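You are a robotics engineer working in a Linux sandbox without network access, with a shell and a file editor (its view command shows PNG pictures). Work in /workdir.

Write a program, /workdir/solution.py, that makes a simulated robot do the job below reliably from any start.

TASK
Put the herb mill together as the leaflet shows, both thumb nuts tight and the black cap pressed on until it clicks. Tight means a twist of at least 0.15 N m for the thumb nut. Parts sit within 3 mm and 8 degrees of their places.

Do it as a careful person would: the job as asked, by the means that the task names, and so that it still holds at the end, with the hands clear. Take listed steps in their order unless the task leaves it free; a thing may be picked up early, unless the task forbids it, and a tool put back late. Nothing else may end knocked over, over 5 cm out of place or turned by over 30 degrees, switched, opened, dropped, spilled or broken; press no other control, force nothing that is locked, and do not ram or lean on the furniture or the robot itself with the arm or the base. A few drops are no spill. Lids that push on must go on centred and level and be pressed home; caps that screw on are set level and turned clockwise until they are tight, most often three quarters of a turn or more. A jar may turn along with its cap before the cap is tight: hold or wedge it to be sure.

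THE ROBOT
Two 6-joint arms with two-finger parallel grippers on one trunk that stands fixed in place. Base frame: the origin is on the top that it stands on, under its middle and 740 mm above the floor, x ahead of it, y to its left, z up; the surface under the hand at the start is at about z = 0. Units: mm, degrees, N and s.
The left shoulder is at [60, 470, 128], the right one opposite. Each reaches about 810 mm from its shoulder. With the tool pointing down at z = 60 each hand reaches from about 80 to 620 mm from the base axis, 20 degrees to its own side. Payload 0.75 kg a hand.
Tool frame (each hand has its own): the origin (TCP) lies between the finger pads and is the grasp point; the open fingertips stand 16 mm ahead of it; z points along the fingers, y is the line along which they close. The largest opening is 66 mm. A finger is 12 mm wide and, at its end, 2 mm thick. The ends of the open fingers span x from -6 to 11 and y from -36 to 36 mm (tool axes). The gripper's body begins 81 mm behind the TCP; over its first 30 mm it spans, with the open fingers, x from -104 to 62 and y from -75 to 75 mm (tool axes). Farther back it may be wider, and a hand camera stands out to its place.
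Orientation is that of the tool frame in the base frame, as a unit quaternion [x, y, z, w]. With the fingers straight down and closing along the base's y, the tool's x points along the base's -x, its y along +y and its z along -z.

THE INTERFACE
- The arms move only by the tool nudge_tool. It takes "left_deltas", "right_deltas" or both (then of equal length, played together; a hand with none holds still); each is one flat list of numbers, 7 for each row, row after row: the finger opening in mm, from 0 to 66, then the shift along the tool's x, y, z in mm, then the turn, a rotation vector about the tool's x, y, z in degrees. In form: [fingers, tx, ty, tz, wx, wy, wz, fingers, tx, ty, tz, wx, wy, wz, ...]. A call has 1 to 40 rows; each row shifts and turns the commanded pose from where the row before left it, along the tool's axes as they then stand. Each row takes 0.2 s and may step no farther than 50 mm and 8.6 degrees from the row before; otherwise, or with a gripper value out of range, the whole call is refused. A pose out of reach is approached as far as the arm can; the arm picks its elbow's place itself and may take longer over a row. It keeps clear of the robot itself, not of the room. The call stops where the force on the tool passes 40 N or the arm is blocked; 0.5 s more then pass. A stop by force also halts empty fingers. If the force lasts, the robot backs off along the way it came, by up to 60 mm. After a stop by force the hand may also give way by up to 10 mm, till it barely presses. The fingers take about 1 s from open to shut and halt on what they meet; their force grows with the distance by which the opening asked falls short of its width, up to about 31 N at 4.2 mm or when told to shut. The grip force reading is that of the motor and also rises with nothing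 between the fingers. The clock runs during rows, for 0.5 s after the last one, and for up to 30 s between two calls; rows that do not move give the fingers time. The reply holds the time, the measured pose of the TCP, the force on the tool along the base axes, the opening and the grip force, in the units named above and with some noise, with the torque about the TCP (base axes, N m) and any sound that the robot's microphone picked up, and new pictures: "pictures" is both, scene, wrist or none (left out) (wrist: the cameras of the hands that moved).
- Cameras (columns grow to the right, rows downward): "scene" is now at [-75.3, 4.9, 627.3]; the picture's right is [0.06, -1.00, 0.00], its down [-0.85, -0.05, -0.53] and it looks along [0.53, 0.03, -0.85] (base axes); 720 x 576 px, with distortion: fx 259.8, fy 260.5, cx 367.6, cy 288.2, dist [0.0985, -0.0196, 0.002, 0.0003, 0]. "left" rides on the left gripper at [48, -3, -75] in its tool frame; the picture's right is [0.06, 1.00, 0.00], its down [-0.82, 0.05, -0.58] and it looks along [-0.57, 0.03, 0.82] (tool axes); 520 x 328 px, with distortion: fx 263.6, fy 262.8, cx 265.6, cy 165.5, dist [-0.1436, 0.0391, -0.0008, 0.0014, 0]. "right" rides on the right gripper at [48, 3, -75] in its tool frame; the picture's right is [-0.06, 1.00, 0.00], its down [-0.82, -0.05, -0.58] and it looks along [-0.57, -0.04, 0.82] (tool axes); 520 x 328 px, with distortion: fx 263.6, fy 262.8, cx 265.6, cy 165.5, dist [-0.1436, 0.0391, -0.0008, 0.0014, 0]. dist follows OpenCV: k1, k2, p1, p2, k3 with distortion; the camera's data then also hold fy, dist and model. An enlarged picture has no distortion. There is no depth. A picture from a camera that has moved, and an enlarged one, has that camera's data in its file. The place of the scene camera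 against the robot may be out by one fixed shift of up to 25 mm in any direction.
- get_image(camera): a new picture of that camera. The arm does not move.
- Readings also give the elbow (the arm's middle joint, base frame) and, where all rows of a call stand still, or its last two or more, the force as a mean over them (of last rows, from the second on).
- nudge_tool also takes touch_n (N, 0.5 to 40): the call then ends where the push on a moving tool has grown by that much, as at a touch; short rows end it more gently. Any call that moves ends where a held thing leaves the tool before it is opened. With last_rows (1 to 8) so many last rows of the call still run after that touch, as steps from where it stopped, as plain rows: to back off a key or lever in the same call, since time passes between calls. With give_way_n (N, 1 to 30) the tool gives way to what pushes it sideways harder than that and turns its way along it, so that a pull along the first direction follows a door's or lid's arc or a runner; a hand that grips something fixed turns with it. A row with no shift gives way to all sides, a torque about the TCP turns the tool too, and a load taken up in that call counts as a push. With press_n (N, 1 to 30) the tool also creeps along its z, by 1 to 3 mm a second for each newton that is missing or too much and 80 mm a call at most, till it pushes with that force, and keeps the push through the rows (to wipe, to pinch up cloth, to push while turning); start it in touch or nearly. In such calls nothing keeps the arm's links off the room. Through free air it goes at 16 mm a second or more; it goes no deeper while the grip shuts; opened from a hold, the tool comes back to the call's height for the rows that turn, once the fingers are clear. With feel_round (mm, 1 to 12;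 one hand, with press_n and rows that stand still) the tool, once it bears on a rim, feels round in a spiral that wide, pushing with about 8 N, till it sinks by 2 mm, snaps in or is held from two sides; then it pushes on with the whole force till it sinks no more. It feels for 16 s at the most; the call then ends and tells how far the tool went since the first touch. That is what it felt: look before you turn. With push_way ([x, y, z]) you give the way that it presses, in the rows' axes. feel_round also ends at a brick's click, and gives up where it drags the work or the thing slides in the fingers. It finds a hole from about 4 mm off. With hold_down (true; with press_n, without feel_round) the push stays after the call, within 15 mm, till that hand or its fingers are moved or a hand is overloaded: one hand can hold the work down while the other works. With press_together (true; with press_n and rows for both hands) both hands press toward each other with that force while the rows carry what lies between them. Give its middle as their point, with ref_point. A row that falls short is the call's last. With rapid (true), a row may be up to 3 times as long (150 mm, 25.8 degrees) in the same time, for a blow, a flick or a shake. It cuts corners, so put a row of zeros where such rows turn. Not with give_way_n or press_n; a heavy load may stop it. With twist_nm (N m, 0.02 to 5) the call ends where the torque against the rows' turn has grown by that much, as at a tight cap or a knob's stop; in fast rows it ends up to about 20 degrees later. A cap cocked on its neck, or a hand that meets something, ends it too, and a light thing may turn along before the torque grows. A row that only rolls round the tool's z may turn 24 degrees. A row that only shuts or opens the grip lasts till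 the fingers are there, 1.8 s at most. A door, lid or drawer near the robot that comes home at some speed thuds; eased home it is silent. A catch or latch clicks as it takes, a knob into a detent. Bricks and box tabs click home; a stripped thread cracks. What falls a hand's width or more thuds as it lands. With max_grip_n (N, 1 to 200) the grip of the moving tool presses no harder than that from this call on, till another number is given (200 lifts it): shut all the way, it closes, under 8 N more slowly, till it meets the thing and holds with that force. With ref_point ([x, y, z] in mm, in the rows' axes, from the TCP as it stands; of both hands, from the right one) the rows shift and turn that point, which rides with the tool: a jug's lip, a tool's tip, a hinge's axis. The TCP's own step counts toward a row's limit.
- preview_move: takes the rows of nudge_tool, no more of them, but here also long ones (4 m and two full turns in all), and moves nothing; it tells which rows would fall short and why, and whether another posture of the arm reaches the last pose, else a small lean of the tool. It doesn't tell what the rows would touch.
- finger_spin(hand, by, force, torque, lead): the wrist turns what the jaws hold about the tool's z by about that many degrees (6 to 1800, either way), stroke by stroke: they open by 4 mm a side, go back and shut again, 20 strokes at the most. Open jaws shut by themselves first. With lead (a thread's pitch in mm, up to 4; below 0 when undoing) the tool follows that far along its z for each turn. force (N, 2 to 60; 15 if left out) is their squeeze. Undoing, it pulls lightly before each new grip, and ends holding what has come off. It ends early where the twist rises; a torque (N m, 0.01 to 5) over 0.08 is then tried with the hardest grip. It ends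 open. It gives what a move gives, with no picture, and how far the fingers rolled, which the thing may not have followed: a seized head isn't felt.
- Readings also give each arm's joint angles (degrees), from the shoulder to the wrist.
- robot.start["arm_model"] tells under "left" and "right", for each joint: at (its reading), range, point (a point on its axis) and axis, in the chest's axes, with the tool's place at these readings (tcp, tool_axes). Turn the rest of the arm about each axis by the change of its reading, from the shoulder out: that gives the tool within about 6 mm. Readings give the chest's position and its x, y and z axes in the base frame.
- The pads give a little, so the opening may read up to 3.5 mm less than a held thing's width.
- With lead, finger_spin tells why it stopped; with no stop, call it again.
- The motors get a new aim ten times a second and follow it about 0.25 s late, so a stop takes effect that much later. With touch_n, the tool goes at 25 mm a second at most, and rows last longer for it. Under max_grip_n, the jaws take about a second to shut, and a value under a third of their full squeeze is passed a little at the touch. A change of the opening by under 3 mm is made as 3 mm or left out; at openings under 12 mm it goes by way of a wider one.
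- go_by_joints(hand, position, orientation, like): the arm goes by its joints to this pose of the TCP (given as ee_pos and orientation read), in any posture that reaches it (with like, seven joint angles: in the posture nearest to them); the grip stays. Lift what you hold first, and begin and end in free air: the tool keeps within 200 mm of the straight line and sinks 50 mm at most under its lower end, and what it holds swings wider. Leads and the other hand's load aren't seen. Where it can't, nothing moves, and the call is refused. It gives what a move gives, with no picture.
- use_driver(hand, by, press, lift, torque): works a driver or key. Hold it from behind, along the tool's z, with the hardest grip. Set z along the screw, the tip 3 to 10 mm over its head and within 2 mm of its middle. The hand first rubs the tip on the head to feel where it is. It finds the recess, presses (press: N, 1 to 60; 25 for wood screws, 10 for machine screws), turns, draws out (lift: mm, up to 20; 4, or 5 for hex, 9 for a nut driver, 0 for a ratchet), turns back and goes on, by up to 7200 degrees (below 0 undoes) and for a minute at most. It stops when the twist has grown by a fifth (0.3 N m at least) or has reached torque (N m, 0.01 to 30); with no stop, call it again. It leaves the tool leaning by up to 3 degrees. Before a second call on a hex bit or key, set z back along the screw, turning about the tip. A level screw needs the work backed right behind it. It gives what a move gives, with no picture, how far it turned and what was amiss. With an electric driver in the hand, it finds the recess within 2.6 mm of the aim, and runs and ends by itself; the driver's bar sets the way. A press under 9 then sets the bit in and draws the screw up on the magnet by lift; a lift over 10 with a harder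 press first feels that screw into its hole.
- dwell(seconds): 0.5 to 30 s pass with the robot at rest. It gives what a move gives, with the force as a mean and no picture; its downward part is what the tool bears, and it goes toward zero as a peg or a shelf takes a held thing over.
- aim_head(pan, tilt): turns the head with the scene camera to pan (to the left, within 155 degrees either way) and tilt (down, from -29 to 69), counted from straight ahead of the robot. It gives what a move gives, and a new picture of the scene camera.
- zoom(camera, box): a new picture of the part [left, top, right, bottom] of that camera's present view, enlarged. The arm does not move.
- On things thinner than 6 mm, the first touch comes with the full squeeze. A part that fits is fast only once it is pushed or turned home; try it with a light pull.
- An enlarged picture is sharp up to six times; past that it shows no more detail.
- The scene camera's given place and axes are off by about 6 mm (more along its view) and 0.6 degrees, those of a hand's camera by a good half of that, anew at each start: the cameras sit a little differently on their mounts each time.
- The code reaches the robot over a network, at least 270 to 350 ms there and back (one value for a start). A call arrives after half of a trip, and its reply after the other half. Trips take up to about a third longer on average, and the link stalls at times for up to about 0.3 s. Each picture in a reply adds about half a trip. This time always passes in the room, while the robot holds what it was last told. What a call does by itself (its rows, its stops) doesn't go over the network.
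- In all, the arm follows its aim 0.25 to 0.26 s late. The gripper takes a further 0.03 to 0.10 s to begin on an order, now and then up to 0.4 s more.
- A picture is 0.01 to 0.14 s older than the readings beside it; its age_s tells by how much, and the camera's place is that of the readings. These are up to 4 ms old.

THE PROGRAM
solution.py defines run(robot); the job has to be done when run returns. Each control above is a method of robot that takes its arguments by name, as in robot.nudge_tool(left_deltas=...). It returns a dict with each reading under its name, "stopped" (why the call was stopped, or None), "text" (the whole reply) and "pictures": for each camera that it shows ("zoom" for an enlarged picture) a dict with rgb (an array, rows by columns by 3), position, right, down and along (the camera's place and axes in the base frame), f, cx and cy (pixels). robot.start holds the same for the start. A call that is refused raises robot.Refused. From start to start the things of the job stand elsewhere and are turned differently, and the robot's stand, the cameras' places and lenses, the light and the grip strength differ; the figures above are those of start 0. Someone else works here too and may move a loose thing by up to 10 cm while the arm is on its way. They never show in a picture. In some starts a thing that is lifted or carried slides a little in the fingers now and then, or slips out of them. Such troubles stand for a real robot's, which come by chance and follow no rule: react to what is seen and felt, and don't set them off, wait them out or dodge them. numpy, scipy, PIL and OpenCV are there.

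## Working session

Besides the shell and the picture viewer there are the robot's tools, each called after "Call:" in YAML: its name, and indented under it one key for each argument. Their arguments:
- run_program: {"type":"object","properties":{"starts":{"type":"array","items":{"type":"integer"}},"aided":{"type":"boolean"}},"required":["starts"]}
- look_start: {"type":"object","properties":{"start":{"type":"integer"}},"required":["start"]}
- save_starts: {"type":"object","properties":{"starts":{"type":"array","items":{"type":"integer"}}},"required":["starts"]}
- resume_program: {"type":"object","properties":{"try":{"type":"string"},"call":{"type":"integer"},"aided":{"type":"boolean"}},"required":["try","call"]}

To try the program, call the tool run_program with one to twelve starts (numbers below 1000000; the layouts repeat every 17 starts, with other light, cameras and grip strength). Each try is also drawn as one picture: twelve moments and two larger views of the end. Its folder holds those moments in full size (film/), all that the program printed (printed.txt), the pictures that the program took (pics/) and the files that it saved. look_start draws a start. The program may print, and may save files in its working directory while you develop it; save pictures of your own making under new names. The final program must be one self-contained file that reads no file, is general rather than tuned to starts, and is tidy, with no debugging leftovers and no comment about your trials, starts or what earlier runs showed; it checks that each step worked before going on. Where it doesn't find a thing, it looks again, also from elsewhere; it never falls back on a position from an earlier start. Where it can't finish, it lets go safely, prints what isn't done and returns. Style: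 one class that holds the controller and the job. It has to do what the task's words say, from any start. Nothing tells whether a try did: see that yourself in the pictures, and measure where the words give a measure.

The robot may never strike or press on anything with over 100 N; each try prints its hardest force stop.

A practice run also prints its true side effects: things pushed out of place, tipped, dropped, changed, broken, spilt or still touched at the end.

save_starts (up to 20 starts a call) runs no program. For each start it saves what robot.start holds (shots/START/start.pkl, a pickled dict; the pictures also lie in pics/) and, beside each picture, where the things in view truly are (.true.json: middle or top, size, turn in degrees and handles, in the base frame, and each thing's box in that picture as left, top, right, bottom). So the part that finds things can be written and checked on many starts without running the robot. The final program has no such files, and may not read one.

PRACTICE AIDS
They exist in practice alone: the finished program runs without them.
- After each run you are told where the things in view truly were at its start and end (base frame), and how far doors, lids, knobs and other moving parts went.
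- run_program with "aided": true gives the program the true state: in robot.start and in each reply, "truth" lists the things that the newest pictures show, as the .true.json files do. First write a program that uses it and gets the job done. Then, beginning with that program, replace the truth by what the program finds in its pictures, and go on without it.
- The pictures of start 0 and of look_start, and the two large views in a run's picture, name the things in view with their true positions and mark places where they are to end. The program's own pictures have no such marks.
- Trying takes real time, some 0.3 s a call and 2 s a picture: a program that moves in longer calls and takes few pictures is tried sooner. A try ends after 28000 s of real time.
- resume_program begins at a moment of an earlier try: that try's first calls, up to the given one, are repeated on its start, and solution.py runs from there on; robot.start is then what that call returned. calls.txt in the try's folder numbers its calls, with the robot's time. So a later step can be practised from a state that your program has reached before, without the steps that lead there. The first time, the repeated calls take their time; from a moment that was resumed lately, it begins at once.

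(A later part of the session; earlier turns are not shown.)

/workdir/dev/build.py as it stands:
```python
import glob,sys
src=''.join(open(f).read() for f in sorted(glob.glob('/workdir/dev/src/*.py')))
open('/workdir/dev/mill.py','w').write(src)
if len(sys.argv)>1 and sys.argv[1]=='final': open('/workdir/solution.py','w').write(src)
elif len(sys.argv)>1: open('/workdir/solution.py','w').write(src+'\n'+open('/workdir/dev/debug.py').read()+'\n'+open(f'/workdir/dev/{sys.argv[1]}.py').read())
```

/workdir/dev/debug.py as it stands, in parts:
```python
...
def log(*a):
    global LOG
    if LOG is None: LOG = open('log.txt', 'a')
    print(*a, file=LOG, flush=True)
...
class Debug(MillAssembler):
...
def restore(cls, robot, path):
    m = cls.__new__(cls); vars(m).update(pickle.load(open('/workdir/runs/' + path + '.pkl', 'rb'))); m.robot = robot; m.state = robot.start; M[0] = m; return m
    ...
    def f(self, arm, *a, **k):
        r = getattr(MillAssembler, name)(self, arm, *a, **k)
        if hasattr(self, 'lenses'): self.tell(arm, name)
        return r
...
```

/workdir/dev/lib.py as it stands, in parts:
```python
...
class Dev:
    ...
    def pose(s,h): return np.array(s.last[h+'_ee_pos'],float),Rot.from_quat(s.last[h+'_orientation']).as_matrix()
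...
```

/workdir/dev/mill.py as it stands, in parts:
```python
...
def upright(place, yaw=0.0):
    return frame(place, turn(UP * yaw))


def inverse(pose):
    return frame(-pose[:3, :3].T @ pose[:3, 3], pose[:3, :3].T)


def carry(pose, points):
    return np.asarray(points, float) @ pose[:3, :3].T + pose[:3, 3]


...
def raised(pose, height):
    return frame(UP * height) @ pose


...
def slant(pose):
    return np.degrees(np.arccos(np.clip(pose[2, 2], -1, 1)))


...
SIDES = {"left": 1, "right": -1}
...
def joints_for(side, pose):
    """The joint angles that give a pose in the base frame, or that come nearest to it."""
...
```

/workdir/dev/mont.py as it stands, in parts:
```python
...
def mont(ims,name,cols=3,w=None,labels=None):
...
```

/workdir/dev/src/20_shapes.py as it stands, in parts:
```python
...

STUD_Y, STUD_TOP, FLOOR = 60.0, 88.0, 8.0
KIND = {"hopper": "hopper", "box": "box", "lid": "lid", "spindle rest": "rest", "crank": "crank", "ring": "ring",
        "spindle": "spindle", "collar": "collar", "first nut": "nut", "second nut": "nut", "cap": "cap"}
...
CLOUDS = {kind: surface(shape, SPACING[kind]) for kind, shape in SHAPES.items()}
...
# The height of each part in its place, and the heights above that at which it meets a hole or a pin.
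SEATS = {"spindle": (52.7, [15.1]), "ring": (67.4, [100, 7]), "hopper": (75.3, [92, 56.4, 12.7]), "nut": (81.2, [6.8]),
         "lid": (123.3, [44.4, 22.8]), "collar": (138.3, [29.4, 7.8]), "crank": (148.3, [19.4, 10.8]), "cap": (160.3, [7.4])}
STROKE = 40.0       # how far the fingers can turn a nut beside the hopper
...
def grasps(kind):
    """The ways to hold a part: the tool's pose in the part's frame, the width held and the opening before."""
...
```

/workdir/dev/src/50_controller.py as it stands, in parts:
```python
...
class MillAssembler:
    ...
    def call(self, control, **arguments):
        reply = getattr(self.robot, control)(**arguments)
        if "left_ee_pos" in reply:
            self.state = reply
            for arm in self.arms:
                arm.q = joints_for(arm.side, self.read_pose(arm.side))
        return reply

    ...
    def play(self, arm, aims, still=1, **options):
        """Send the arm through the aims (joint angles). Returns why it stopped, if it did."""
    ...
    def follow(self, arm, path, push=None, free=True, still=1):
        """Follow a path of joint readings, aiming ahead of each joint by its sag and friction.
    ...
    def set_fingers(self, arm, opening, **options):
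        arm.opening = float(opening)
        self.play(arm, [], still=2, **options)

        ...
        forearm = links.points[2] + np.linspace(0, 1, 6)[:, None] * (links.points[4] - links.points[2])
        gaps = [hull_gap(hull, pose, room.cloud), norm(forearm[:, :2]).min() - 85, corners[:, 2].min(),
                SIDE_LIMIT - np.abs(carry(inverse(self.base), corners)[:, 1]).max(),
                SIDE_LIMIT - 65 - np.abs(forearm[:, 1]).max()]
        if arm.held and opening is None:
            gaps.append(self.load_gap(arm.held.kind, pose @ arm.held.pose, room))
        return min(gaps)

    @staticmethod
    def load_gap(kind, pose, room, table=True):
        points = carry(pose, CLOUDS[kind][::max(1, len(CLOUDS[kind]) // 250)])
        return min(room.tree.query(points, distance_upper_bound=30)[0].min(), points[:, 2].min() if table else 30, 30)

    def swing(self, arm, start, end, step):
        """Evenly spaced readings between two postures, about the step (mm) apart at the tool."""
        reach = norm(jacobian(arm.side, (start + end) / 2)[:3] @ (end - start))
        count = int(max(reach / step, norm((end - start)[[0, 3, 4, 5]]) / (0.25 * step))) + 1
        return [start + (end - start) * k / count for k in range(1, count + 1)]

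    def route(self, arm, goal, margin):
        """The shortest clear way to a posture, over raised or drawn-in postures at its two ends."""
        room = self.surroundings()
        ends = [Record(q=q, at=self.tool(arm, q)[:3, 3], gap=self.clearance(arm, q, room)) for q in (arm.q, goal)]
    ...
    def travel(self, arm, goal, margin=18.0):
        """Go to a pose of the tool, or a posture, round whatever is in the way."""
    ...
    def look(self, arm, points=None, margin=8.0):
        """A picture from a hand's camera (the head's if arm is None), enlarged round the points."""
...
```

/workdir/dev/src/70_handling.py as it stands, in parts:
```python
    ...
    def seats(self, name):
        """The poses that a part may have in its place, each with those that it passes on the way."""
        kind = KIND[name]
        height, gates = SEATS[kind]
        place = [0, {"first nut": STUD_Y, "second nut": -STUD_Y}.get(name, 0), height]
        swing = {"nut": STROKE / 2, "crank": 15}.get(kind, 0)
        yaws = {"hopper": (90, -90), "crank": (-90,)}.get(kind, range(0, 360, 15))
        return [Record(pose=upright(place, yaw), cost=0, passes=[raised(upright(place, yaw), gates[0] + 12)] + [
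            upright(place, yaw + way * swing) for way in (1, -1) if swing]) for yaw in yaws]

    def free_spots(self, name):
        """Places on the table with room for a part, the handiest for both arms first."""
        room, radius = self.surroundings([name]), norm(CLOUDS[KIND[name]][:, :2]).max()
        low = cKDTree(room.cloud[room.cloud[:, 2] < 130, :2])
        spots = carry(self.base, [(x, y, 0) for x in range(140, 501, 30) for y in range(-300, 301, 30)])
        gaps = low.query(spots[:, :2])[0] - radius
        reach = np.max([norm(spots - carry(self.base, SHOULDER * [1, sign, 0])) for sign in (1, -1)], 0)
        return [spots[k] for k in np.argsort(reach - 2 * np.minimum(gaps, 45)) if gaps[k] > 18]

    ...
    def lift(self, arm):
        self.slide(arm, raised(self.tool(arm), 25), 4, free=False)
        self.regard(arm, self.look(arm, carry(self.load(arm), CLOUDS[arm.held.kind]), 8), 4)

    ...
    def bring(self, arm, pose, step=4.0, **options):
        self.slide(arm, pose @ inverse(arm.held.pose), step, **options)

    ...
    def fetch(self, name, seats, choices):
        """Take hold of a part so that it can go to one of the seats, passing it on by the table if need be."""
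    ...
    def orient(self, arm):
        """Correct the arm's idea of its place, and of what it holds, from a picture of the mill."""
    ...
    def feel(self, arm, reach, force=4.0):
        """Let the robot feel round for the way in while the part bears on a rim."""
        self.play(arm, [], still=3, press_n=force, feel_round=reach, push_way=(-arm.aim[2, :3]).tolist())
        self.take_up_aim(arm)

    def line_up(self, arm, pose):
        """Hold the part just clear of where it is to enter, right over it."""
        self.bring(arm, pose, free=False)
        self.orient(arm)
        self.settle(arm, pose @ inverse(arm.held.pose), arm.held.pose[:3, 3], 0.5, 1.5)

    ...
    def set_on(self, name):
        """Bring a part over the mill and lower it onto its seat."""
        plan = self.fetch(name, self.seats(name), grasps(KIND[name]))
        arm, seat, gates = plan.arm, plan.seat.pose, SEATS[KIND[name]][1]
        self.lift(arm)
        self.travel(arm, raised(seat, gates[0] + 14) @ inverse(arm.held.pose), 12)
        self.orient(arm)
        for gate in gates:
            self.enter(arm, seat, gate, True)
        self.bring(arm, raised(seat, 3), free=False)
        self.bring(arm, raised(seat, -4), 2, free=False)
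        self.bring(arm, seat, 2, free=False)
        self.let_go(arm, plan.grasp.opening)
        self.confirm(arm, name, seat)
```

```bash
cd /workdir/runs; grep -v "inspect\| orient" 024_start3/log.txt | cut -c1-200; echo; tail -22 024_start6/log.txt | cut -c1-250
```

```text
missing [] {'leaflet': 0.98, 'hopper': 0.85, 'box': 0.89, 'lid': 0.89, 'spindle rest': 0.97, 'crank': 0.91, 'ring': 0.87, 'spindle': 0.89, 'collar': 0.95, 'first nut': 0.98, 'second nut': 0.95, 'cap':
left [ 2.19 -1.79 -1.03 -1.21 -0.33  0.2   2.53 -0.31  1.92 -0.85  0.44 -0.17 -0.16  0.11  0.51]
right [ 5.64 -7.41 -1.27  0.04  0.23 -0.16  1.08 -0.32 -0.24  1.94 -1.   -6.56  0.04  0.08  0.1 ]
missing []
=== checkpoint ready call 48 clock 119.9 cpu 30
PLAN spindle right cost 0.8 lean 24 to [ 0.  0. 53.] [array([ 35.,  32.,  77.,  18.,  54., -49.]), array([60., 31., 69., -1., 56., -0.])]
 #55 settle t134 tool [ 135.5 -142.3   65. ] F [-1.3  0.2  0.8] Mz 0.01 w 23.3 lag [-0.  -0.6 -0.6  0.2  0.2 -0. ]
 #58 regard spindle q 0.76/1.00 [ 135.8 -145.6   18.2] t0.8 y0.0 | true [ 136. -145.   20.] t0 y165
 #60 regard spindle q 0.80/1.00 [-2.6 -0.8 80.1] t0.5 y-15.1 | true [-2.  0. 81.] t1 y149
 #61 bring t146 [ 1.4 -1.2 70.7] t0.2 y-15.0 F [-0.2  0.5  0.8] Mz -0.10 w 8.8 lag [-0.3 -0.8  0.1 -0.1 -0.5 -0.4]
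 #62 regard spindle q 0.80/1.00 [ 1.5 -1.1 70.3] t0.4 y-15.0 | true [ 2.  0. 71.] t1 y149
 #65 settle t151 [ 0.5 -0.  70.8] t0.5 y-15.0 F [-0.5 -0.9 -1.1] Mz 0.00 w 8.8 lag [-0.2 -1.5 -0.5 -0.1 -0.1 -0.2]
 #66 bring t153 [ 0.3 -0.2 60.9] t0.2 y-15.1 F [ 4.4  6.4 -0.4] Mz 0.02 w 8.8 lag [ 0.  -2.4 -0.   0.1 -0.3 -0.2]
 #67 bring t155 [ 0.4  0.2 54.5] t0.1 y-15.0 F [-0.3  0.9  1.1] Mz -0.07 w 8.8 lag [-0.5 -0.9  0.2  0.1 -0.4 -0.5]
 #68 bring t157 [ 0.9  0.6 51.8] t0.1 y-15.2 F [0.6 1.4 2.8] Mz 0.07 w 8.8 lag [-0.2 -1.5  0.5  0.1 -0.8 -0.2]
 #69 bring t158 [ 0.2  0.6 51.6] t0.1 y-14.8 F [ 3.1  5.3 -1. ] Mz -0.05 w 8.8 lag [-0.1 -2.4  0.  -0.2  0.  -0.2]
 #71 let_go t163 tool [ -6.6 -12.  163.2] F [3.4 6.5 1.5] Mz -0.08 w 23.8 lag [-0.1 -1.7 -0.5 -0.3  0.3  0. ]
 #72 confirm spindle q 0.83/1.00 [-0.1 -0.3 53.4] t1.4 y-15.0 | true [ 0.  0. 53.] t0 y150
=== checkpoint spindle call 72 clock 162.7 cpu 32
PLAN ring right cost 1.9 lean 32 to [ 0.  0. 67.] [array([  38.,   30.,   93.,   34.,   67., -114.]), array([ 57.,  27.,  82.,  14.,  41., -27.])]
 #82 settle t184 tool [  -8.6 -151.1   24.6] F [-1.2 -0.4 -0.2] Mz -0.13 w 59.6 lag [-0.1 -1.1 -0.6 -0.2  0.4 -0.1]
 #85 regard ring q 0.82/1.00 [ -12.8 -147.5   21.7] t0.1 y0.6 | true [ -11. -147.   22.] t0 y-105
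 #87 regard ring q 0.83/1.00 [  0.2  -0.5 178.4] t0.5 y-60.1 | true [  1.   0. 178.] t1 y-166
 #88 bring t198 [  1.3  -0.2 168.7] t0.2 y-60.2 F [0.5 1.4 1.2] Mz -0.01 w 45.1 lag [-0.4 -0.7 -0.8  0.3  0.3 -0.6]
 #89 regard ring q 0.79/1.00 [  1.5  -0.4 168.1] t0.5 y-60.3 | true [  2.   0. 168.] t0 y-166
 #90 settle t200 [ -0.3   0.3 169.9] t1.0 y-60.3 F [ 2.7  3.8 -1.4] Mz 0.00 w 45.1 lag [-0.2 -2.2 -1.   0.3  0.  -0.3]
 #91 bring t202 [  2.6  -1.9 159.5] t0.5 y-59.8 F [-0.6 -0.4 -0.4] Mz 0.00 w 45.1 lag [ 0.4 -0.7 -0.6  0.1  0.  -0.1]
 #92 bring t208 [ 2.1 -0.5 79. ] t0.3 y-59.9 F [0.3 0.9 0.1] Mz -0.03 w 45.1 lag [ 0.3 -0.7 -0.1  0.5 -0.3 -0.4]
 #93 regard ring q 0.87/0.90 [ 2.9  0.8 78.7] t0.4 y-59.8 | true [ 2.  0. 79.] t1 y-165
 #96 settle t212 [-0.4 -0.2 78.3] t0.2 y-59.9 F [ 0.  -0.1 -1.8] Mz -0.02 w 45.1 lag [-0.  -1.3 -1.  -0.2 -0.3 -0. ]
 #97 bring t214 [ 1.   1.1 73.4] t0.4 y-59.9 F [-2.6 -5.5  8.6] Mz -0.08 w 45.1 lag [ 0.  -0.4 -0.1  0.1 -0.7 -0.2]
  #98 nudge_tool the right tool went since the first touch: [-0.5, 0.3, -6.6] | stopped in row 3 (right hand): it sank and bears again, or is held from two sides; the commanded pose is now the measure
 #99 feel t220 [ 0.7  1.3 67.2] t0.5 y-60.0 F [-1.1 -1.4 -1.7] Mz -0.03 w 45.1 lag [-0.  -1.3 -1.   0.1 -0.2 -0. ]
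 #100 regard ring q 0.91/0.74 [ 0.3 -0.4 67.5] t0.1 y-59.8 | true [ 1.  0. 68.] t0 y-165
 #101 bring t222 [ 0.4 -0.1 69.5] t0.3 y-59.7 F [ 0.4  0.3 -3.6] Mz 0.03 w 45.1 lag [ 0.3 -2.3 -1.2 -0.  -0.2  0.5]
 #102 bring t224 [ 0.2 -0.  67.3] t0.3 y-59.8 F [-2.1 -4.2  4.3] Mz 0.05 w 45.1 lag [-0.  -0.3 -0.3  0.4 -0.7 -0.4]
 #103 bring t226 [-0.5 -0.4 67.3] t0.2 y-60.0 F [-3.  -5.6 -0.9] Mz 0.00 w 45.1 lag [-0.  -0.5 -1.4  0.1 -0.2  0.2]
 #105 let_go t231 tool [ -6.  -27.8 135.9] F [ 3.1  4.4 -0.8] Mz -0.03 w 60.1 lag [-0.3 -1.7 -0.1 -0.  -0.1  0.3]
 #106 confirm ring q 0.83/0.75 [-0.1  0.  67.2] t0.7 y-60.0 | true [ 0.  0. 68.] t0 y-165
=== checkpoint ring call 106 clock 230.6 cpu 36
PLAN hopper left cost 1.5 lean 24 to [ 0.  0. 75.] [array([ 40.,  40.,  67.,  20.,  61., 114.]), array([ 52.,  23.,  81.,  15.,  59., 132.])]
 #117 settle t255 tool [113.7  37.3  52. ] F [ 0.9 -0.2 -0.2] Mz -0.04 w 34.5 lag [-0.1 -1.1 -0.5  0.5 -0.1 -0.1]
 #120 regard hopper q 0.84/0.75 [110.3  33.8  17.6] t0.3 y86.0 | true [110.  31.  18.] t1 y86
 #122 regard hopper q 0.81/0.75 [ -1.1  -0.3 178.3] t0.6 y89.7 | true [  0.  -2. 178.] t1 y90
 #123 bring t267 [  0.7  -1.7 171.4] t0.2 y90.2 F [ 4.4 -6.9  0.9] Mz 0.05 w 19.4 lag [-0.  -2.2  0.3  0.2 -0.7 -0.4]
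 #124 regard hopper q 0.83/0.75 [  0.7  -1.7 171.6] t0.2 y90.1 | true [  1.  -3. 172.] t1 y90
 #127 settle t272 [  0.3  -0.4 170. ] t0.5 y89.9 F [-3.9  4.8 -4.8] Mz 0.00 w 19.4 lag [ 0.  -0.9 -0.4  0.1 -0.7  0.1]
 #128 bring t274 [  1.5  -2.4 161.5] t0.2 y90.3 F [ 5.3 -5.4  0.5] Mz 0.03 w 19.4 lag [-0.  -2.4  0.4  0.3 -0.9 -0.5]
 #129 bring t277 [  2.   -2.5 135.8] t0.7 y90.3 F [ 5.1 -5.5 -0.3] Mz 0.03 w 19.4 lag [-0.  -2.  -0.2  0.3 -0.2 -0.3]
 #130 regard hopper q 0.79/0.74 [  2.1  -3.  135.9] t0.7 y90.3 | true [  2.  -3. 137.] t0 y90
 #137 settle t286 [  0.3  -0.7 136. ] t0.3 y90.1 F [0.2 1.  0.1] Mz 0.03 w 19.4 lag [ 0.2 -0.7 -0.5 -0.4 -0.3  0.3]
 #138 bring t289 [  1.1   0.6 123.8] t0.2 y90.2 F [ 1.6 -1.   0.2] Mz 0.01 w 19.4 lag [ 0.4 -0.7 -0.5 -0.1 -0.1 -0.3]
 #139 bring t292 [ 1.2  0.6 93.8] t0.2 y90.5 F [0.6 0.  0.2] Mz 0.05 w 19.4 lag [ 0.1 -0.5  0.1  0.6 -0.7 -0.8]
 #140 regard hopper q 0.83/0.71 [ 0.8  0.2 94.4] t0.4 y90.4 | true [ 1.  0. 94.] t1 y90
 #143 settle t296 [ 0.  -0.2 92.2] t0.3 y90.4 F [ 0.9 -1.3 -1.4] Mz 0.01 w 19.4 lag [ 0.1 -1.3 -0.4  0.1 -0.6  0.1]
 #144 bring t299 [ 0.9 -0.6 86.8] t0.2 y90.2 F [-1.6  2.8  7.8] Mz -0.03 w 19.4 lag [-0.1 -0.4  0.4  0.1 -1.1 -0.4]
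  #145 nudge_tool the left tool went since the first touch: [-0.4, 0.1, -11.2] | stopped in row 3 (left hand): it sank and bears again, or is held from two sides; the commanded pose is now the measure
 #146 feel t304 [ 1.  -0.3 75.5] t0.5 y90.0 F [ 1.1 -0.5  1.3] Mz 0.03 w 19.4 lag [ 0.1 -1.3 -0.5 -0.  -0.6  0.2]
 #147 regard hopper q 0.85/0.66 [ 0.7 -0.5 76.1] t0.6 y90.1 | true [ 1. -1. 76.] t0 y90
 #148 bring t306 [-0.1  0.2 77.1] t0.4 y90.1 F [-3.5  4.9 -2.1] Mz -0.08 w 19.4 lag [-0.3 -0.4 -1.5  0.4  0.3  0.4]
 #149 bring t308 [ 0.6 -0.6 76.2] t0.6 y90.0 F [-1.1  2.9  8.2] Mz 0.05 w 19.4 lag [-0.2 -0.1 -0.2  0.2 -0.5 -0.2]
 #150 bring t309 [ 0.6 -0.2 76.3] t0.4 y89.9 F [-1.   2.3  1.5] Mz -0.09 w 19.4 lag [ 0.1 -0.4 -1.  -0.1 -0.2  0.6]
 #152 let_go t314 tool [  1.9  21.7 170. ] F [ 0.4 -0.2 -2.1] Mz -0.02 w 34.3 lag [-0.2 -1.8 -0.9  0.2 -0.1  0.1]
 #153 confirm hopper q 0.84/0.85 [-0.3  0.2 76.2] t0.8 y90.3 | true [ 1.  0. 76.] t0 y90
=== checkpoint hopper call 153 clock 313.9 cpu 40

 #113 inspect hopper q 0.81/0.83 [120.  359.1  -2.2] t0.1 y19.6 | true [118. 357.   0.] t0 y-160
 #114 settle t239 tool [122.3 358.6  50.2] F [ 0.3 -0.3  1.5] Mz 0.03 w 34.5 lag [-0.3 -0.  -0.3  0.3  0.1 -0. ]
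  #116 nudge_tool stopped in row 9 (left hand): the held thing left the tool; the commanded pose is now the measured one
Traceback (most recent call last):
  File "solution.py", line 1544, in run
    m.set_on(name); m.save(name)
    ~~~~~~~~^^^^^^
  File "solution.py", line 1430, in set_on
    self.lift(arm)
    ~~~~~~~~~^^^^^
  File "solution.py", line 1309, in lift
    self.slide(arm, raised(self.tool(arm), 25), 4, free=False)
    ~~~~~~~~~~^^^^^^^^^^^^^^^^^^^^^^^^^^^^^^^^^^^^^^^^^^^^^^^^
  File "solution.py", line 833, in slide
    self.follow(arm, self.line(arm, self.tool(arm), pose, step), **options)
    ~~~~~~~~~~~^^^^^^^^^^^^^^^^^^^^^^^^^^^^^^^^^^^^^^^^^^^^^^^^^^^^^^^^^^^^
  File "solution.py", line 815, in follow
    stopped = self.play(arm, aims, still)
  File "solution.py", line 794, in play
    raise Trouble(f"the {name} slipped out of the fingers")
<run_path>.Trouble: the hopper slipped out of the fingers
```

```bash
cd /workdir/runs; grep -A8 "PLAN hopper" 024_start6/log.txt | cut -c1-220 | head -8; tail -5 024_start6/calls.txt; grep -h "nudge_tool\|PLAN\|confirm" 024_start2/log.txt 024_start12/log.txt 024_start6/log.txt| cut -c1-170; cd ../dev; cat > mm.py <<'E'
import sys,glob,numpy as np
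from PIL import Image
from mont import mont
F=[]
for a in sys.argv[3:]:
    run,pat=a.split(':')
    for n in pat.split(','): F+=sorted(glob.glob('/workdir/runs/%s/o%04d_*.jpg'%(run,int(n))))[-1:] if n.isdigit() else sorted(glob.glob('/workdir/runs/%s/%s'%(run,n)))
mont([np.array(Image.open(f).convert('RGB')) for f in F],'/workdir/m.png',int(sys.argv[1]),int(sys.argv[2]),[f.split('/')[-1] for f in F])
E
python3 mm.py 3 520 024_start6:113 024_start3:120,130,140,147,153
```

```text
PLAN hopper left cost 0.7 lean 16 to [ 0.  0. 75.] [array([  4.,  18., 101.,   4.,  76.,  10.]), array([ 53.,  14.,  91.,  15.,  64., 125.])]
 #111 inspect hopper q 0.79/0.91 [120.1 358.7  -2.2] t0.0 y19.6 | true [118. 357.   0.] t0 y-160
 #113 inspect hopper q 0.81/0.83 [120.  359.1  -2.2] t0.1 y19.6 | true [118. 357.   0.] t0 y-160
 #114 settle t239 tool [122.3 358.6  50.2] F [ 0.3 -0.3  1.5] Mz 0.03 w 34.5 lag [-0.3 -0.  -0.3  0.3  0.1 -0. ]
  #116 nudge_tool stopped in row 9 (left hand): the held thing left the tool; the commanded pose is now the measured one
Traceback (most recent call last):
  File "solution.py", line 1544, in run
    m.set_on(name); m.save(name)
112 236.3 s nudge_tool
113 236.7 s zoom
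114 239.3 s nudge_tool
115 240.7 s nudge_tool
116 243.7 s nudge_tool
PLAN spindle left cost 0.4 lean 24 to [ 0.  0. 53.] [array([ 36.,  17., 103.,  26.,  62., -98.]), array([ 53.,  22.,  84.,  10.,  54., -27.])]
 #78 confirm spindle q 0.84/1.00 [ 0.1  0.  53.9] t2.0 y45.0 | true [ 0.  0. 53.] t0 y-98
PLAN ring right cost 2.0 lean 32 to [ 0.  0. 67.] [array([  16.,   21.,  108.,   31.,   71., -132.]), array([ 56.,  27.,  82.,  17.,  41., -26.])]
  #109 nudge_tool the right tool went since the first touch: [-1.0, -0.5, -0.2]
 #117 confirm ring q 0.82/0.76 [ 0.3 -0.1 67.5] t0.8 y-60.0 | true [ 1.  0. 68.] t0 y-164
PLAN hopper left cost 1.5 lean 24 to [ 0.  0. 75.] [array([  8.,  27.,  90.,  22.,  51., 121.]), array([ 51.,  23.,  81.,  16.,  60., 134.])]
  #151 nudge_tool the left tool went since the first touch: [-0.6, 0.8, -12.2] | stopped in row 3 (left hand): it sank and bears again, or is held from two sides; the com
 #159 confirm hopper q 0.90/0.86 [ 0.  -0.2 76.6] t0.2 y90.1 | true [ 1. -1. 76.] t0 y90
PLAN spindle right cost 0.9 lean 24 to [ 0.  0. 53.] [array([  53.,   -2.,  129.,   22.,   69., -136.]), array([59., 30., 70.,  2., 56.,  1.])]
 #68 confirm spindle q 0.83/1.00 [-0.2 -0.2 52.8] t0.9 y-120.0 | true [ 0.  0. 53.] t0 y89
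PLAN ring right cost 1.9 lean 24 to [ 0.  0. 67.] [array([  39.,   23.,  101.,   29.,   61., -109.]), array([59., 31., 75.,  1., 51.,  1.])]
 #98 confirm ring q 0.85/0.78 [ 0.1 -0.1 66.9] t1.2 y-75.0 | true [ 0. -1. 68.] t0 y-179
PLAN hopper left cost 1.3 lean 24 to [ 0.  0. 75.] [array([ 39.,   8., 120., -22.,  66., -48.]), array([ 52.,  22.,  83.,  16.,  56., 132.])]
 #135 confirm hopper q 0.88/0.86 [ 0.1 -0.3 76.1] t0.0 y-89.8 | true [ 0. -1. 76.] t0 y-90
PLAN spindle left cost 0.4 lean 24 to [ 0.  0. 53.] [array([ 55.,  29.,  83., -18.,  51.,  53.]), array([ 50.,  13.,  98.,  25.,  57., -64.])]
 #75 confirm spindle q 0.77/1.00 [ 0.2  0.1 52.9] t1.2 y-90.0 | true [ 0.  0. 53.] t0 y166
PLAN ring left cost 3.1 lean 24 to [ 0.  0. 67.] [array([ 72.,  18., 109.,  16.,  30., -26.]), array([ 52.,  12., 105.,  22.,  46., -48.])]
 #108 confirm ring q 0.69/0.78 [-0.2  0.1 67.3] t2.2 y0.0 | true [ 0.  1. 68.] t0 y176
PLAN hopper left cost 0.7 lean 16 to [ 0.  0. 75.] [array([  4.,  18., 101.,   4.,  76.,  10.]), array([ 53.,  14.,  91.,  15.,  64., 125.])]
  #116 nudge_tool stopped in row 9 (left hand): the held thing left the tool; the commanded pose is now the measured one
```

View /workdir/m.png

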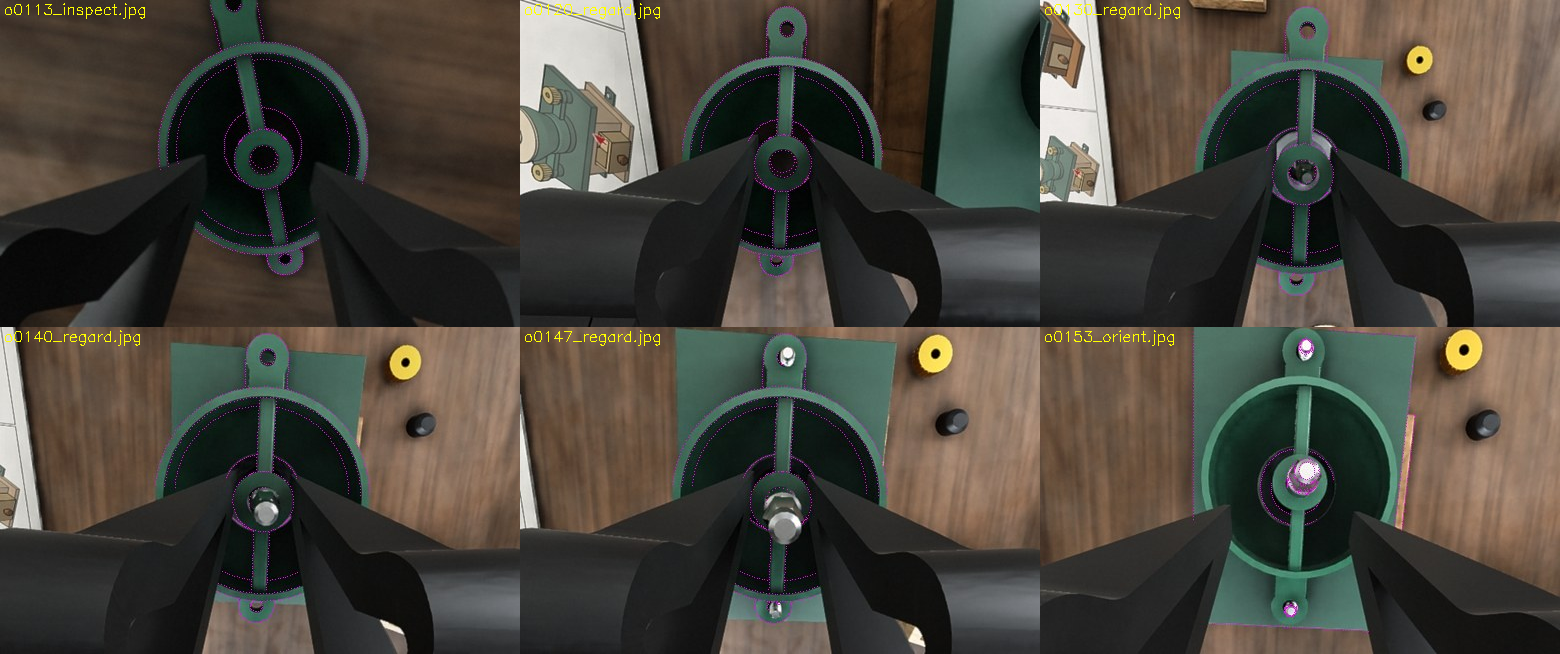

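```bash
cd /workdir/dev; sed -i 's/"ring": (67.4, \[100, 7\]), "hopper": (75.3, \[92, 56.4, 12.7\]), "nut": (81.2, \[6.8\])/"ring": (67.5, [100, 7]), "hopper": (76, [56, 12]), "nut": (82, [6])/; s/"lid": (123.3, \[44.4, 22.8\]), "collar": (138.3, \[29.4, 7.8\]), "crank": (148.3, \[19.4, 10.8\]), "cap": (160.3, \[7.4\])/"lid": (124, [44, 22]), "collar": (139, [29, 7]), "crank": (149, [19, 10]), "cap": (161, [7])/' src/20_shapes.py
python3 - <<'E'
p='src/70_handling.py'; s=open(p).read()
s=s.replace("passes=[raised(upright(place, yaw), gates[0] + 12)]","passes=[upright(place[:2] + [self.over(name)], yaw)]")
s=s.replace('''    def free_spots(self''','''    @staticmethod
    def over(name):
        """The height at which a part is brought over its place."""
        height, gates = SEATS[KIND[name]]
        return max(height + gates[0], SPINDLE_TOP * (name == "hopper")) + 14

    def free_spots(self''')
s=s.replace("raised(seat, gates[0] + 14) @","raised(seat, self.over(name) - seat[2, 3]) @")
open(p,'w').write(s)
p='src/20_shapes.py'; s=open(p).read()
s=s.replace("STUD_Y, STUD_TOP, FLOOR = 60.0, 88.0, 8.0","STUD_Y, SPINDLE_TOP, FLOOR = 60.0, 168.0, 8.0")
open(p,'w').write(s)
E
cat > x7.py <<'E'
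def run(robot):
    m=restore(Debug,robot,'024_start3/st/hopper'); name='second nut'; m.things['hopper'].pose[2,3]=76
    try:
        plan=m.fetch(name,m.seats(name),[g for g in grasps('nut') if slant(g.pose)>179]); arm,seat=plan.arm,plan.seat.pose
        m.lift(arm); m.travel(arm,raised(seat,20)@inverse(arm.held.pose),6); m.orient(arm)
        m.line_up(arm,raised(seat,9.5)); m.bring(arm,raised(seat,0),2,free=False); m.orient(arm); m.tell(arm,'down')
        m.feel(arm,3); m.orient(arm); m.tell(arm,'felt')
        q=arm.q.copy(); sg=-SIDES[arm.side]
        for k in range(3):
            m.follow(arm,[arm.q],push=np.array([0,0,-3.,0,0,0]),free=False); m.tell(arm,'pushed'); a=joints_for(arm.side,arm.aim); a[5]=q[5]
            d=np.array([0,0,0,0,0,sg*20.])
            m.play(arm,[a+d]); m.tell(arm,'turned'); m.orient(arm)
            m.set_fingers(arm,30); m.play(arm,[a-d]); m.tell(arm,'back'); m.look_=m.look(arm,carry(seat,CLOUDS['nut']),20); m.set_fingers(arm,0); m.tell(arm,'shut')
    except Exception: log(traceback.format_exc()); print('EXC')
E
python3 build.py x7
```

```text
(no output)
```

Call:
resume_program:
  try: "024_start3"
  call: 153
  aided: true

```text
start 3: the program ran to its end; ended at 406 s after 47 calls; force stops 0; side effects: hm nut1 is still touched; hm hopper is still touched; picture: runs/025_start3/film.png
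truly, at the start (base frame, mm): mill box middle [208.0, 121.0, 19.0], turned 71.0 degrees; burr spindle middle [486.0, -112.0, 58.0], turned 164.0 degrees; burr ring middle [338.0, -116.0, 10.0], turned -105.0 degrees; mill hopper middle [463.0, 61.0, 24.0], turned 86.0 degrees; hopper lid middle [312.0, 251.0, 8.0], turned 37.0 degrees; setting collar middle [436.0, -292.0, 5.0], turned 113.0 degrees; crank handle middle [336.0, -243.0, 17.0], turned 114.0 degrees; thumb nut middle [273.0, -197.0, 7.0], turned 85.0 degrees; thumb nut middle [248.0, -64.0, 7.0], turned -82.0 degrees; spindle cap middle [224.0, -22.0, 8.0], turned 61.0 degrees; spindle rest middle [420.0, -130.0, 11.0], turned -90.0 degrees; leaflet middle [631.0, -1.0, 133.0], turned -88.0 degrees
truly, at the end (base frame, mm): mill box middle [208.0, 121.0, 19.0], turned 71.0 degrees; burr spindle middle [350.0, 30.0, 111.0], turned 150.0 degrees; burr ring middle [350.0, 30.0, 78.0], turned -164.0 degrees; mill hopper middle [349.0, 30.0, 100.0], turned 90.0 degrees; hopper lid middle [312.0, 251.0, 8.0], turned 37.0 degrees; setting collar middle [436.0, -292.0, 5.0], turned 113.0 degrees; crank handle middle [336.0, -243.0, 17.0], turned 114.0 degrees; thumb nut middle [273.0, -197.0, 7.0], turned 85.0 degrees; thumb nut middle [350.0, -30.0, 95.0], turned 174.0 degrees; spindle cap middle [224.0, -22.0, 8.0], turned 61.0 degrees; spindle rest middle [420.0, -130.0, 11.0], turned -90.0 degrees; leaflet middle [631.0, -1.0, 133.0], turned -88.0 degrees
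```

```bash
cd /workdir/runs; grep -v "inspect" 025_start3/log.txt | cut -c1-220; cd ../dev; ls ../runs/025_start3/*.jpg | tail -12 | xargs -n1 basename | tr '\n' ' '; ls ../runs/025_start3/pics | tail -8; python3 mm.py 3 520 "025_start3:o*regard.jpg" 
```

```text
PLAN second nut right cost 4.5 lean 0 to [  0. -60.  82.] [array([ 65.,  27.,  93.,  -1.,  61., -25.]), array([ 57.,  38.,  57.,  -1.,  86., -33.])]
 #162 settle t336 tool [-103.7  -93.2   17.6] F [-2.4 -2.2 -0.8] Mz 0.00 w 37.0 lag [-0.1 -1.3 -0.5 -0.1 -0.4  0. ]
 #165 regard nut q 0.89/1.00 [-102.1  -92.    23.5] t0.2 y-0.0 | true [-101.  -93.   25.] t0 y-82
 #167 orient q 0.83 [-0.27 -0.23  2.06 -0.1  -0.38 -0.12]
 #167 regard nut q 0.94/1.00 [  1.2 -60.4 104.7] t4.0 y-0.1 | true [  2. -61. 105.] t1 y-82
 #168 bring t347 [ -0.6 -59.3  91.8] t0.3 y-0.2 F [-3.9 -7.1 -1.6] Mz 0.04 w 22.7 lag [ 0.2 -0.9 -0.6 -0.2 -0.4  0. ]
 #169 orient q 0.85 [-0.48 -0.04  0.12 -0.21 -0.02 -0.04]
 #169 regard nut q 0.89/1.00 [ -1.  -59.9  91.8] t1.1 y-0.2 | true [  0. -60.  91.] t4 y-82
 #174 settle t354 [ -0.3 -60.1  91.6] t0.2 y-0.2 F [-4.3 -7.5 -1.2] Mz 0.01 w 22.7 lag [-0.  -0.5 -1.3 -0.   0.1 -0.1]
 #175 bring t356 [ -0.7 -59.1  88. ] t0.2 y0.2 F [-1.1 -1.4 10.7] Mz -0.05 w 22.7 lag [ 0.1 -0.3 -0.  -0.  -0.8 -0.3]
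 #176 orient q 0.86 [ 0.05  0.    0.06  0.01  0.03 -0.04]
 #176 regard nut q 0.91/1.00 [ -0.7 -59.9  88.4] t0.9 y0.1 | true [  0. -60.  88.] t0 y-83
 #176 down t356 [ -0.7 -59.9  88.4] t0.9 y0.1 F [-1.1 -1.4 10.7] Mz -0.05 w 22.7 lag [ 0.1 -0.3 -0.  -0.  -0.8 -0.3]
  #177 nudge_tool the right tool went since the first touch: [-0.1, 0.8, -0.8]
 #178 feel t375 [ -0.7 -59.3  87.6] t0.3 y0.1 F [-4.1 -6.9 -7.8] Mz -0.12 w 22.4 lag [ 0.  -1.3 -1.  -0.1 -0.1 -0.1]
 #179 orient q 0.85 [ 0.11  0.24  1.37  0.08 -0.11  0.01]
 #179 regard nut q 0.91/1.00 [ -0.4 -59.8  90.3] t0.8 y0.1 | true [  0. -60.  89.] t0 y-80
 #179 felt t375 [ -0.4 -59.8  90.3] t0.8 y0.1 F [-4.1 -6.9 -7.8] Mz -0.12 w 22.4 lag [ 0.  -1.3 -1.  -0.1 -0.1 -0.1]
 #180 pushed t378 [  0.1 -59.   91.9] t1.0 y-0.1 F [-1.3 -1.6  0.8] Mz -0.01 w 22.4 lag [-0.1 -0.9 -0.7  0.1 -0.1 -0.3]
 #181 turned t379 [  0.5 -59.6  91.9] t2.1 y-19.6 F [-2.8 -6.  -1.3] Mz 0.06 w 22.4 lag [-0.  -1.  -0.4  0.3 -0.3  0.3]
 #182 orient q 0.89 [-0.88  0.27 -1.35 -0.19  0.    0.2 ]
 #182 regard nut q 0.95/1.00 [ -0.6 -59.8  90.7] t2.5 y-19.4 | true [  0. -60.  89.] t1 y-100
 #184 back t384 [  0.7 -57.6  91.8] t1.7 y20.0 F [0.  0.5 1.5] Mz -0.04 w 30.6 lag [-0.1 -1.  -0.1  0.1 -0.2 -0.3]
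 #186 shut t386 [ -2.3 -58.5  91.5] t1.9 y20.0 F [-3.4 -2.9  2. ] Mz -0.04 w 22.9 lag [-0.2 -1.1 -0.1 -0.2 -0.8 -0.4]
 #187 pushed t388 [ -2.2 -58.5  91.5] t1.9 y20.0 F [-3.6 -6.5 -3.7] Mz -0.04 w 22.9 lag [-0.  -0.9 -1.   0.1 -0.  -0.1]
 #188 turned t390 [ -0.6 -58.8  92.8] t2.4 y-19.2 F [-2.1 -5.9 -1.1] Mz 0.07 w 22.9 lag [ 0.1 -0.9 -0.7  0.3  0.1  0.5]
 #189 orient q 0.84 [ 1.16 -0.42  0.06  0.2   0.31 -0.3 ]
 #189 regard nut q 0.94/1.00 [ -0.3 -60.2  90.4] t2.3 y-19.6 | true [  0. -60.  89.] t3 y-140
 #191 back t394 [  1.5 -60.1  91.1] t2.0 y19.4 F [-1.8 -2.6  0. ] Mz -0.03 w 29.9 lag [ 0.1 -1.  -0.3  0.3 -0.3 -0.4]
 #193 shut t396 [ -1.8 -58.7  91.1] t2.6 y19.7 F [-3.8 -3.1  0.3] Mz -0.08 w 22.2 lag [-0.  -0.9 -0.5 -0.3 -0.3 -0.3]
 #194 pushed t398 [ -1.8 -58.8  91. ] t2.6 y19.7 F [0.8 3.  6.2] Mz -0.04 w 22.2 lag [-0.  -0.8 -1.1  0.1  0.  -0.1]
 #195 turned t400 [  0.5 -58.7  91. ] t2.5 y-19.7 F [ 1.1 -0.4 -1.8] Mz 0.13 w 22.2 lag [ 0.3 -1.  -0.8  0.2  0.5  0.6]
 #196 orient q 0.84 [ 0.48 -0.62 -0.4   0.12  0.18  0.04]
 #196 regard nut q 0.93/1.00 [  0.2 -60.8  89.6] t2.5 y-19.6 | true [  0. -60.  88.] t0 y176
 #198 back t404 [  2.4 -60.1  89.8] t3.1 y19.4 F [0.6 3.  0.5] Mz -0.08 w 30.1 lag [ 0.3 -0.9 -0.9 -0.1  0.5 -0.3]
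 #200 shut t406 [ -1.2 -60.5  89.9] t3.0 y19.7 F [-1.5 -0.9  0.7] Mz -0.04 w 22.9 lag [-0.  -0.9 -0.9 -0.1 -0.1 -0.4]
o0169_orient.jpg o0169_regard.jpg o0176_orient.jpg o0176_regard.jpg o0179_orient.jpg o0179_regard.jpg o0182_orient.jpg o0182_regard.jpg o0189_orient.jpg o0189_regard.jpg o0196_orient.jpg o0196_regard.jpg 223_zoom.json
223_zoom.png
227_zoom.json
227_zoom.png
231_zoom.json
231_zoom.png
234_zoom.json
234_zoom.png
```

View /workdir/m.png

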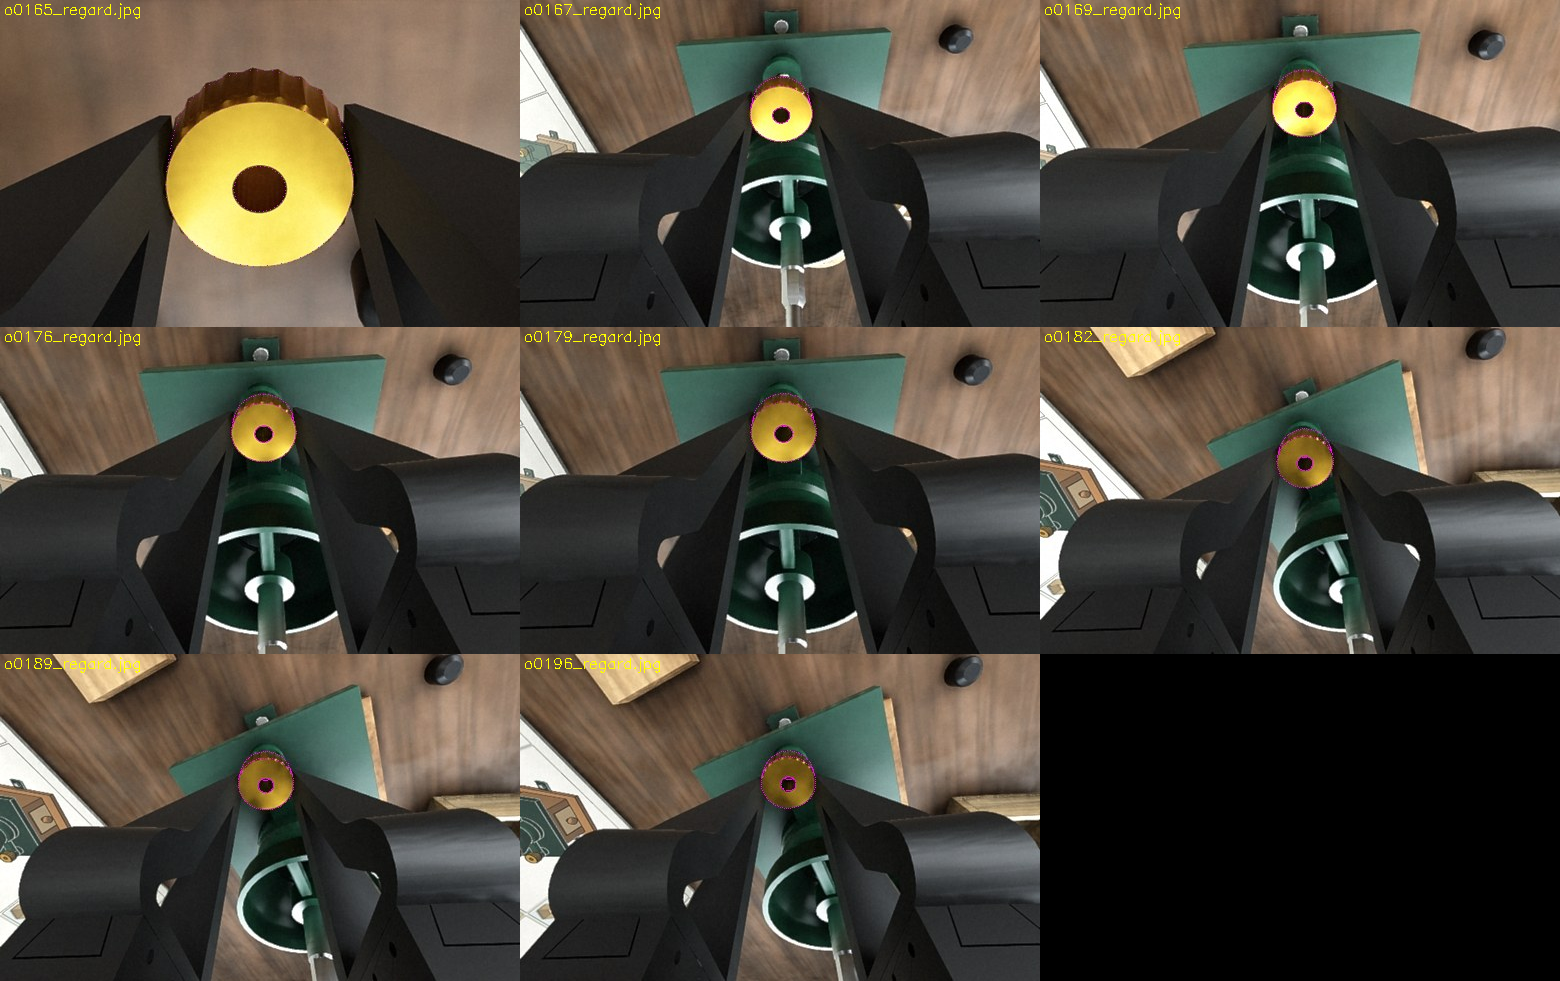

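```bash
cd /workdir/dev; cat > x7.py <<'E'
def run(robot):
    m=restore(Debug,robot,'025_start3/st/176'); arm=m.arms[1]; seat=upright([0,-60,82])
    def rows(R,**k):
        r=m.call('nudge_tool',right_deltas=[float(x) for o,w in R for x in (o,0,0,0,0,0,w)],**k); m.tell(arm,'rows'); 
    def see():
        m.look(arm,carry(seat,CLOUDS['nut']),20); m.truth('first nut','second nut')
    try:
        rows([(0,10),(0,10)]); see()
        stroke=[(30,0),(30,-20),(30,-20),(30,0),(0,0),(0,20),(0,20),(0,0)]
        for k in range(2):
            rows(stroke*2,press_n=3); see()
        for k in range(4):
            rows(stroke*5); see()
    except Exception: log(traceback.format_exc()); print('EXC')
E
python3 build.py x7
```

```text
(no output)
```

Call:
resume_program:
  try: "025_start3"
  call: 176
  aided: true

```text
start 3: the program ran to its end; ended at 424 s after 14 calls; force stops 0; side effects: hm nut1 is still touched; hm hopper is still touched; picture: runs/026_start3/film.png
truly, at the start (base frame, mm): mill box middle [208.0, 121.0, 19.0], turned 71.0 degrees; burr spindle middle [486.0, -112.0, 58.0], turned 164.0 degrees; burr ring middle [338.0, -116.0, 10.0], turned -105.0 degrees; mill hopper middle [463.0, 61.0, 24.0], turned 86.0 degrees; hopper lid middle [312.0, 251.0, 8.0], turned 37.0 degrees; setting collar middle [436.0, -292.0, 5.0], turned 113.0 degrees; crank handle middle [336.0, -243.0, 17.0], turned 114.0 degrees; thumb nut middle [273.0, -197.0, 7.0], turned 85.0 degrees; thumb nut middle [248.0, -64.0, 7.0], turned -82.0 degrees; spindle cap middle [224.0, -22.0, 8.0], turned 61.0 degrees; spindle rest middle [420.0, -130.0, 11.0], turned -90.0 degrees; leaflet middle [631.0, -1.0, 133.0], turned -88.0 degrees
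truly, at the end (base frame, mm): mill box middle [208.0, 121.0, 19.0], turned 71.0 degrees; burr spindle middle [350.0, 31.0, 111.0], turned 149.0 degrees; burr ring middle [350.0, 30.0, 78.0], turned -171.0 degrees; mill hopper middle [350.0, 31.0, 100.0], turned 90.0 degrees; hopper lid middle [312.0, 251.0, 8.0], turned 37.0 degrees; setting collar middle [436.0, -292.0, 5.0], turned 113.0 degrees; crank handle middle [336.0, -243.0, 17.0], turned 114.0 degrees; thumb nut middle [273.0, -197.0, 7.0], turned 85.0 degrees; thumb nut middle [350.0, -30.0, 93.0], turned -123.0 degrees; spindle cap middle [224.0, -22.0, 8.0], turned 61.0 degrees; spindle rest middle [420.0, -130.0, 11.0], turned -90.0 degrees; leaflet middle [631.0, -1.0, 133.0], turned -88.0 degrees
```

```bash
cd /workdir/runs; cat 026_start3/log.txt | cut -c1-220; cd ../dev; L=$(ls ../runs/026_start3/pics/*zoom.png | tail -6 | xargs -n1 basename | tr '\n' ',' | sed 's/,$//; s/\([0-9]*_zoom\)/pics\/\1/g'); python3 mm.py 3 400 "026_start3:$L"
```

```text
 #177 rows t358 [  0.4 -59.9  88. ] t1.7 y-19.0 F [-1.3 -3.1  5.8] Mz 0.07 w 22.7 lag [  0.2  -0.3  -0.1   0.1  -0.6 -19.4]
   truth {'first nut': '[ -77. -227.    0.] yaw 85 tilt 0', 'second nut': '[  0. -60.  88.] yaw -101 tilt 0'}
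 #179 rows t363 [  0.2 -60.3  81.3] t1.3 y-19.1 F [-0.6 -2.5  4.1] Mz 0.17 w 22.7 lag [  0.3  -0.7  -0.6  -0.1  -0.1 -19.4]
   truth {'first nut': '[ -77. -227.    0.] yaw 85 tilt 0', 'second nut': '[  0. -60.  88.] yaw -173 tilt 0'}
 #181 rows t369 [ -0.4 -62.4  76.9] t0.8 y-18.4 F [-1.8 -3.   5.5] Mz 0.37 w 20.2 lag [  0.3  -1.   -0.9   0.   -0.2 -18.8]
   truth {'first nut': '[ -77. -227.    0.] yaw 85 tilt 0', 'second nut': '[  0. -60.  88.] yaw 117 tilt 0'}
 #183 rows t383 [ -1.1 -64.1  73.5] t0.7 y-18.5 F [ -5.1 -12.    0.1] Mz 0.57 w 19.4 lag [  0.4  -1.1  -1.5  -0.   -0.  -18.8]
   truth {'first nut': '[ -77. -227.    0.] yaw 85 tilt 0', 'second nut': '[  0. -60.  87.] yaw -33 tilt 0'}
 #185 rows t397 [ -1.1 -64.3  73.3] t0.7 y-18.4 F [ -4.6 -11.4   1. ] Mz 0.64 w 19.4 lag [  0.4  -1.2  -1.4  -0.1  -0.1 -18.6]
   truth {'first nut': '[ -77. -227.    0.] yaw 85 tilt 0', 'second nut': '[  0. -60.  87.] yaw 177 tilt 0'}
 #187 rows t410 [ -1.1 -64.4  73. ] t0.7 y-18.5 F [ -6.  -13.1  -0.2] Mz 0.42 w 19.4 lag [  0.4  -1.1  -1.5  -0.1  -0.1 -18.8]
   truth {'first nut': '[ -77. -227.    0.] yaw 85 tilt 0', 'second nut': '[  0. -60.  86.] yaw 27 tilt 0'}
 #189 rows t423 [ -1.  -64.   73.8] t0.7 y-18.5 F [ -3.4 -10.2   0.3] Mz 0.51 w 19.8 lag [  0.4  -1.1  -1.4  -0.   -0.1 -18.8]
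   truth {'first nut': '[ -77. -227.    0.] yaw 85 tilt 0', 'second nut': '[  0. -60.  86.] yaw -123 tilt 0'}
```

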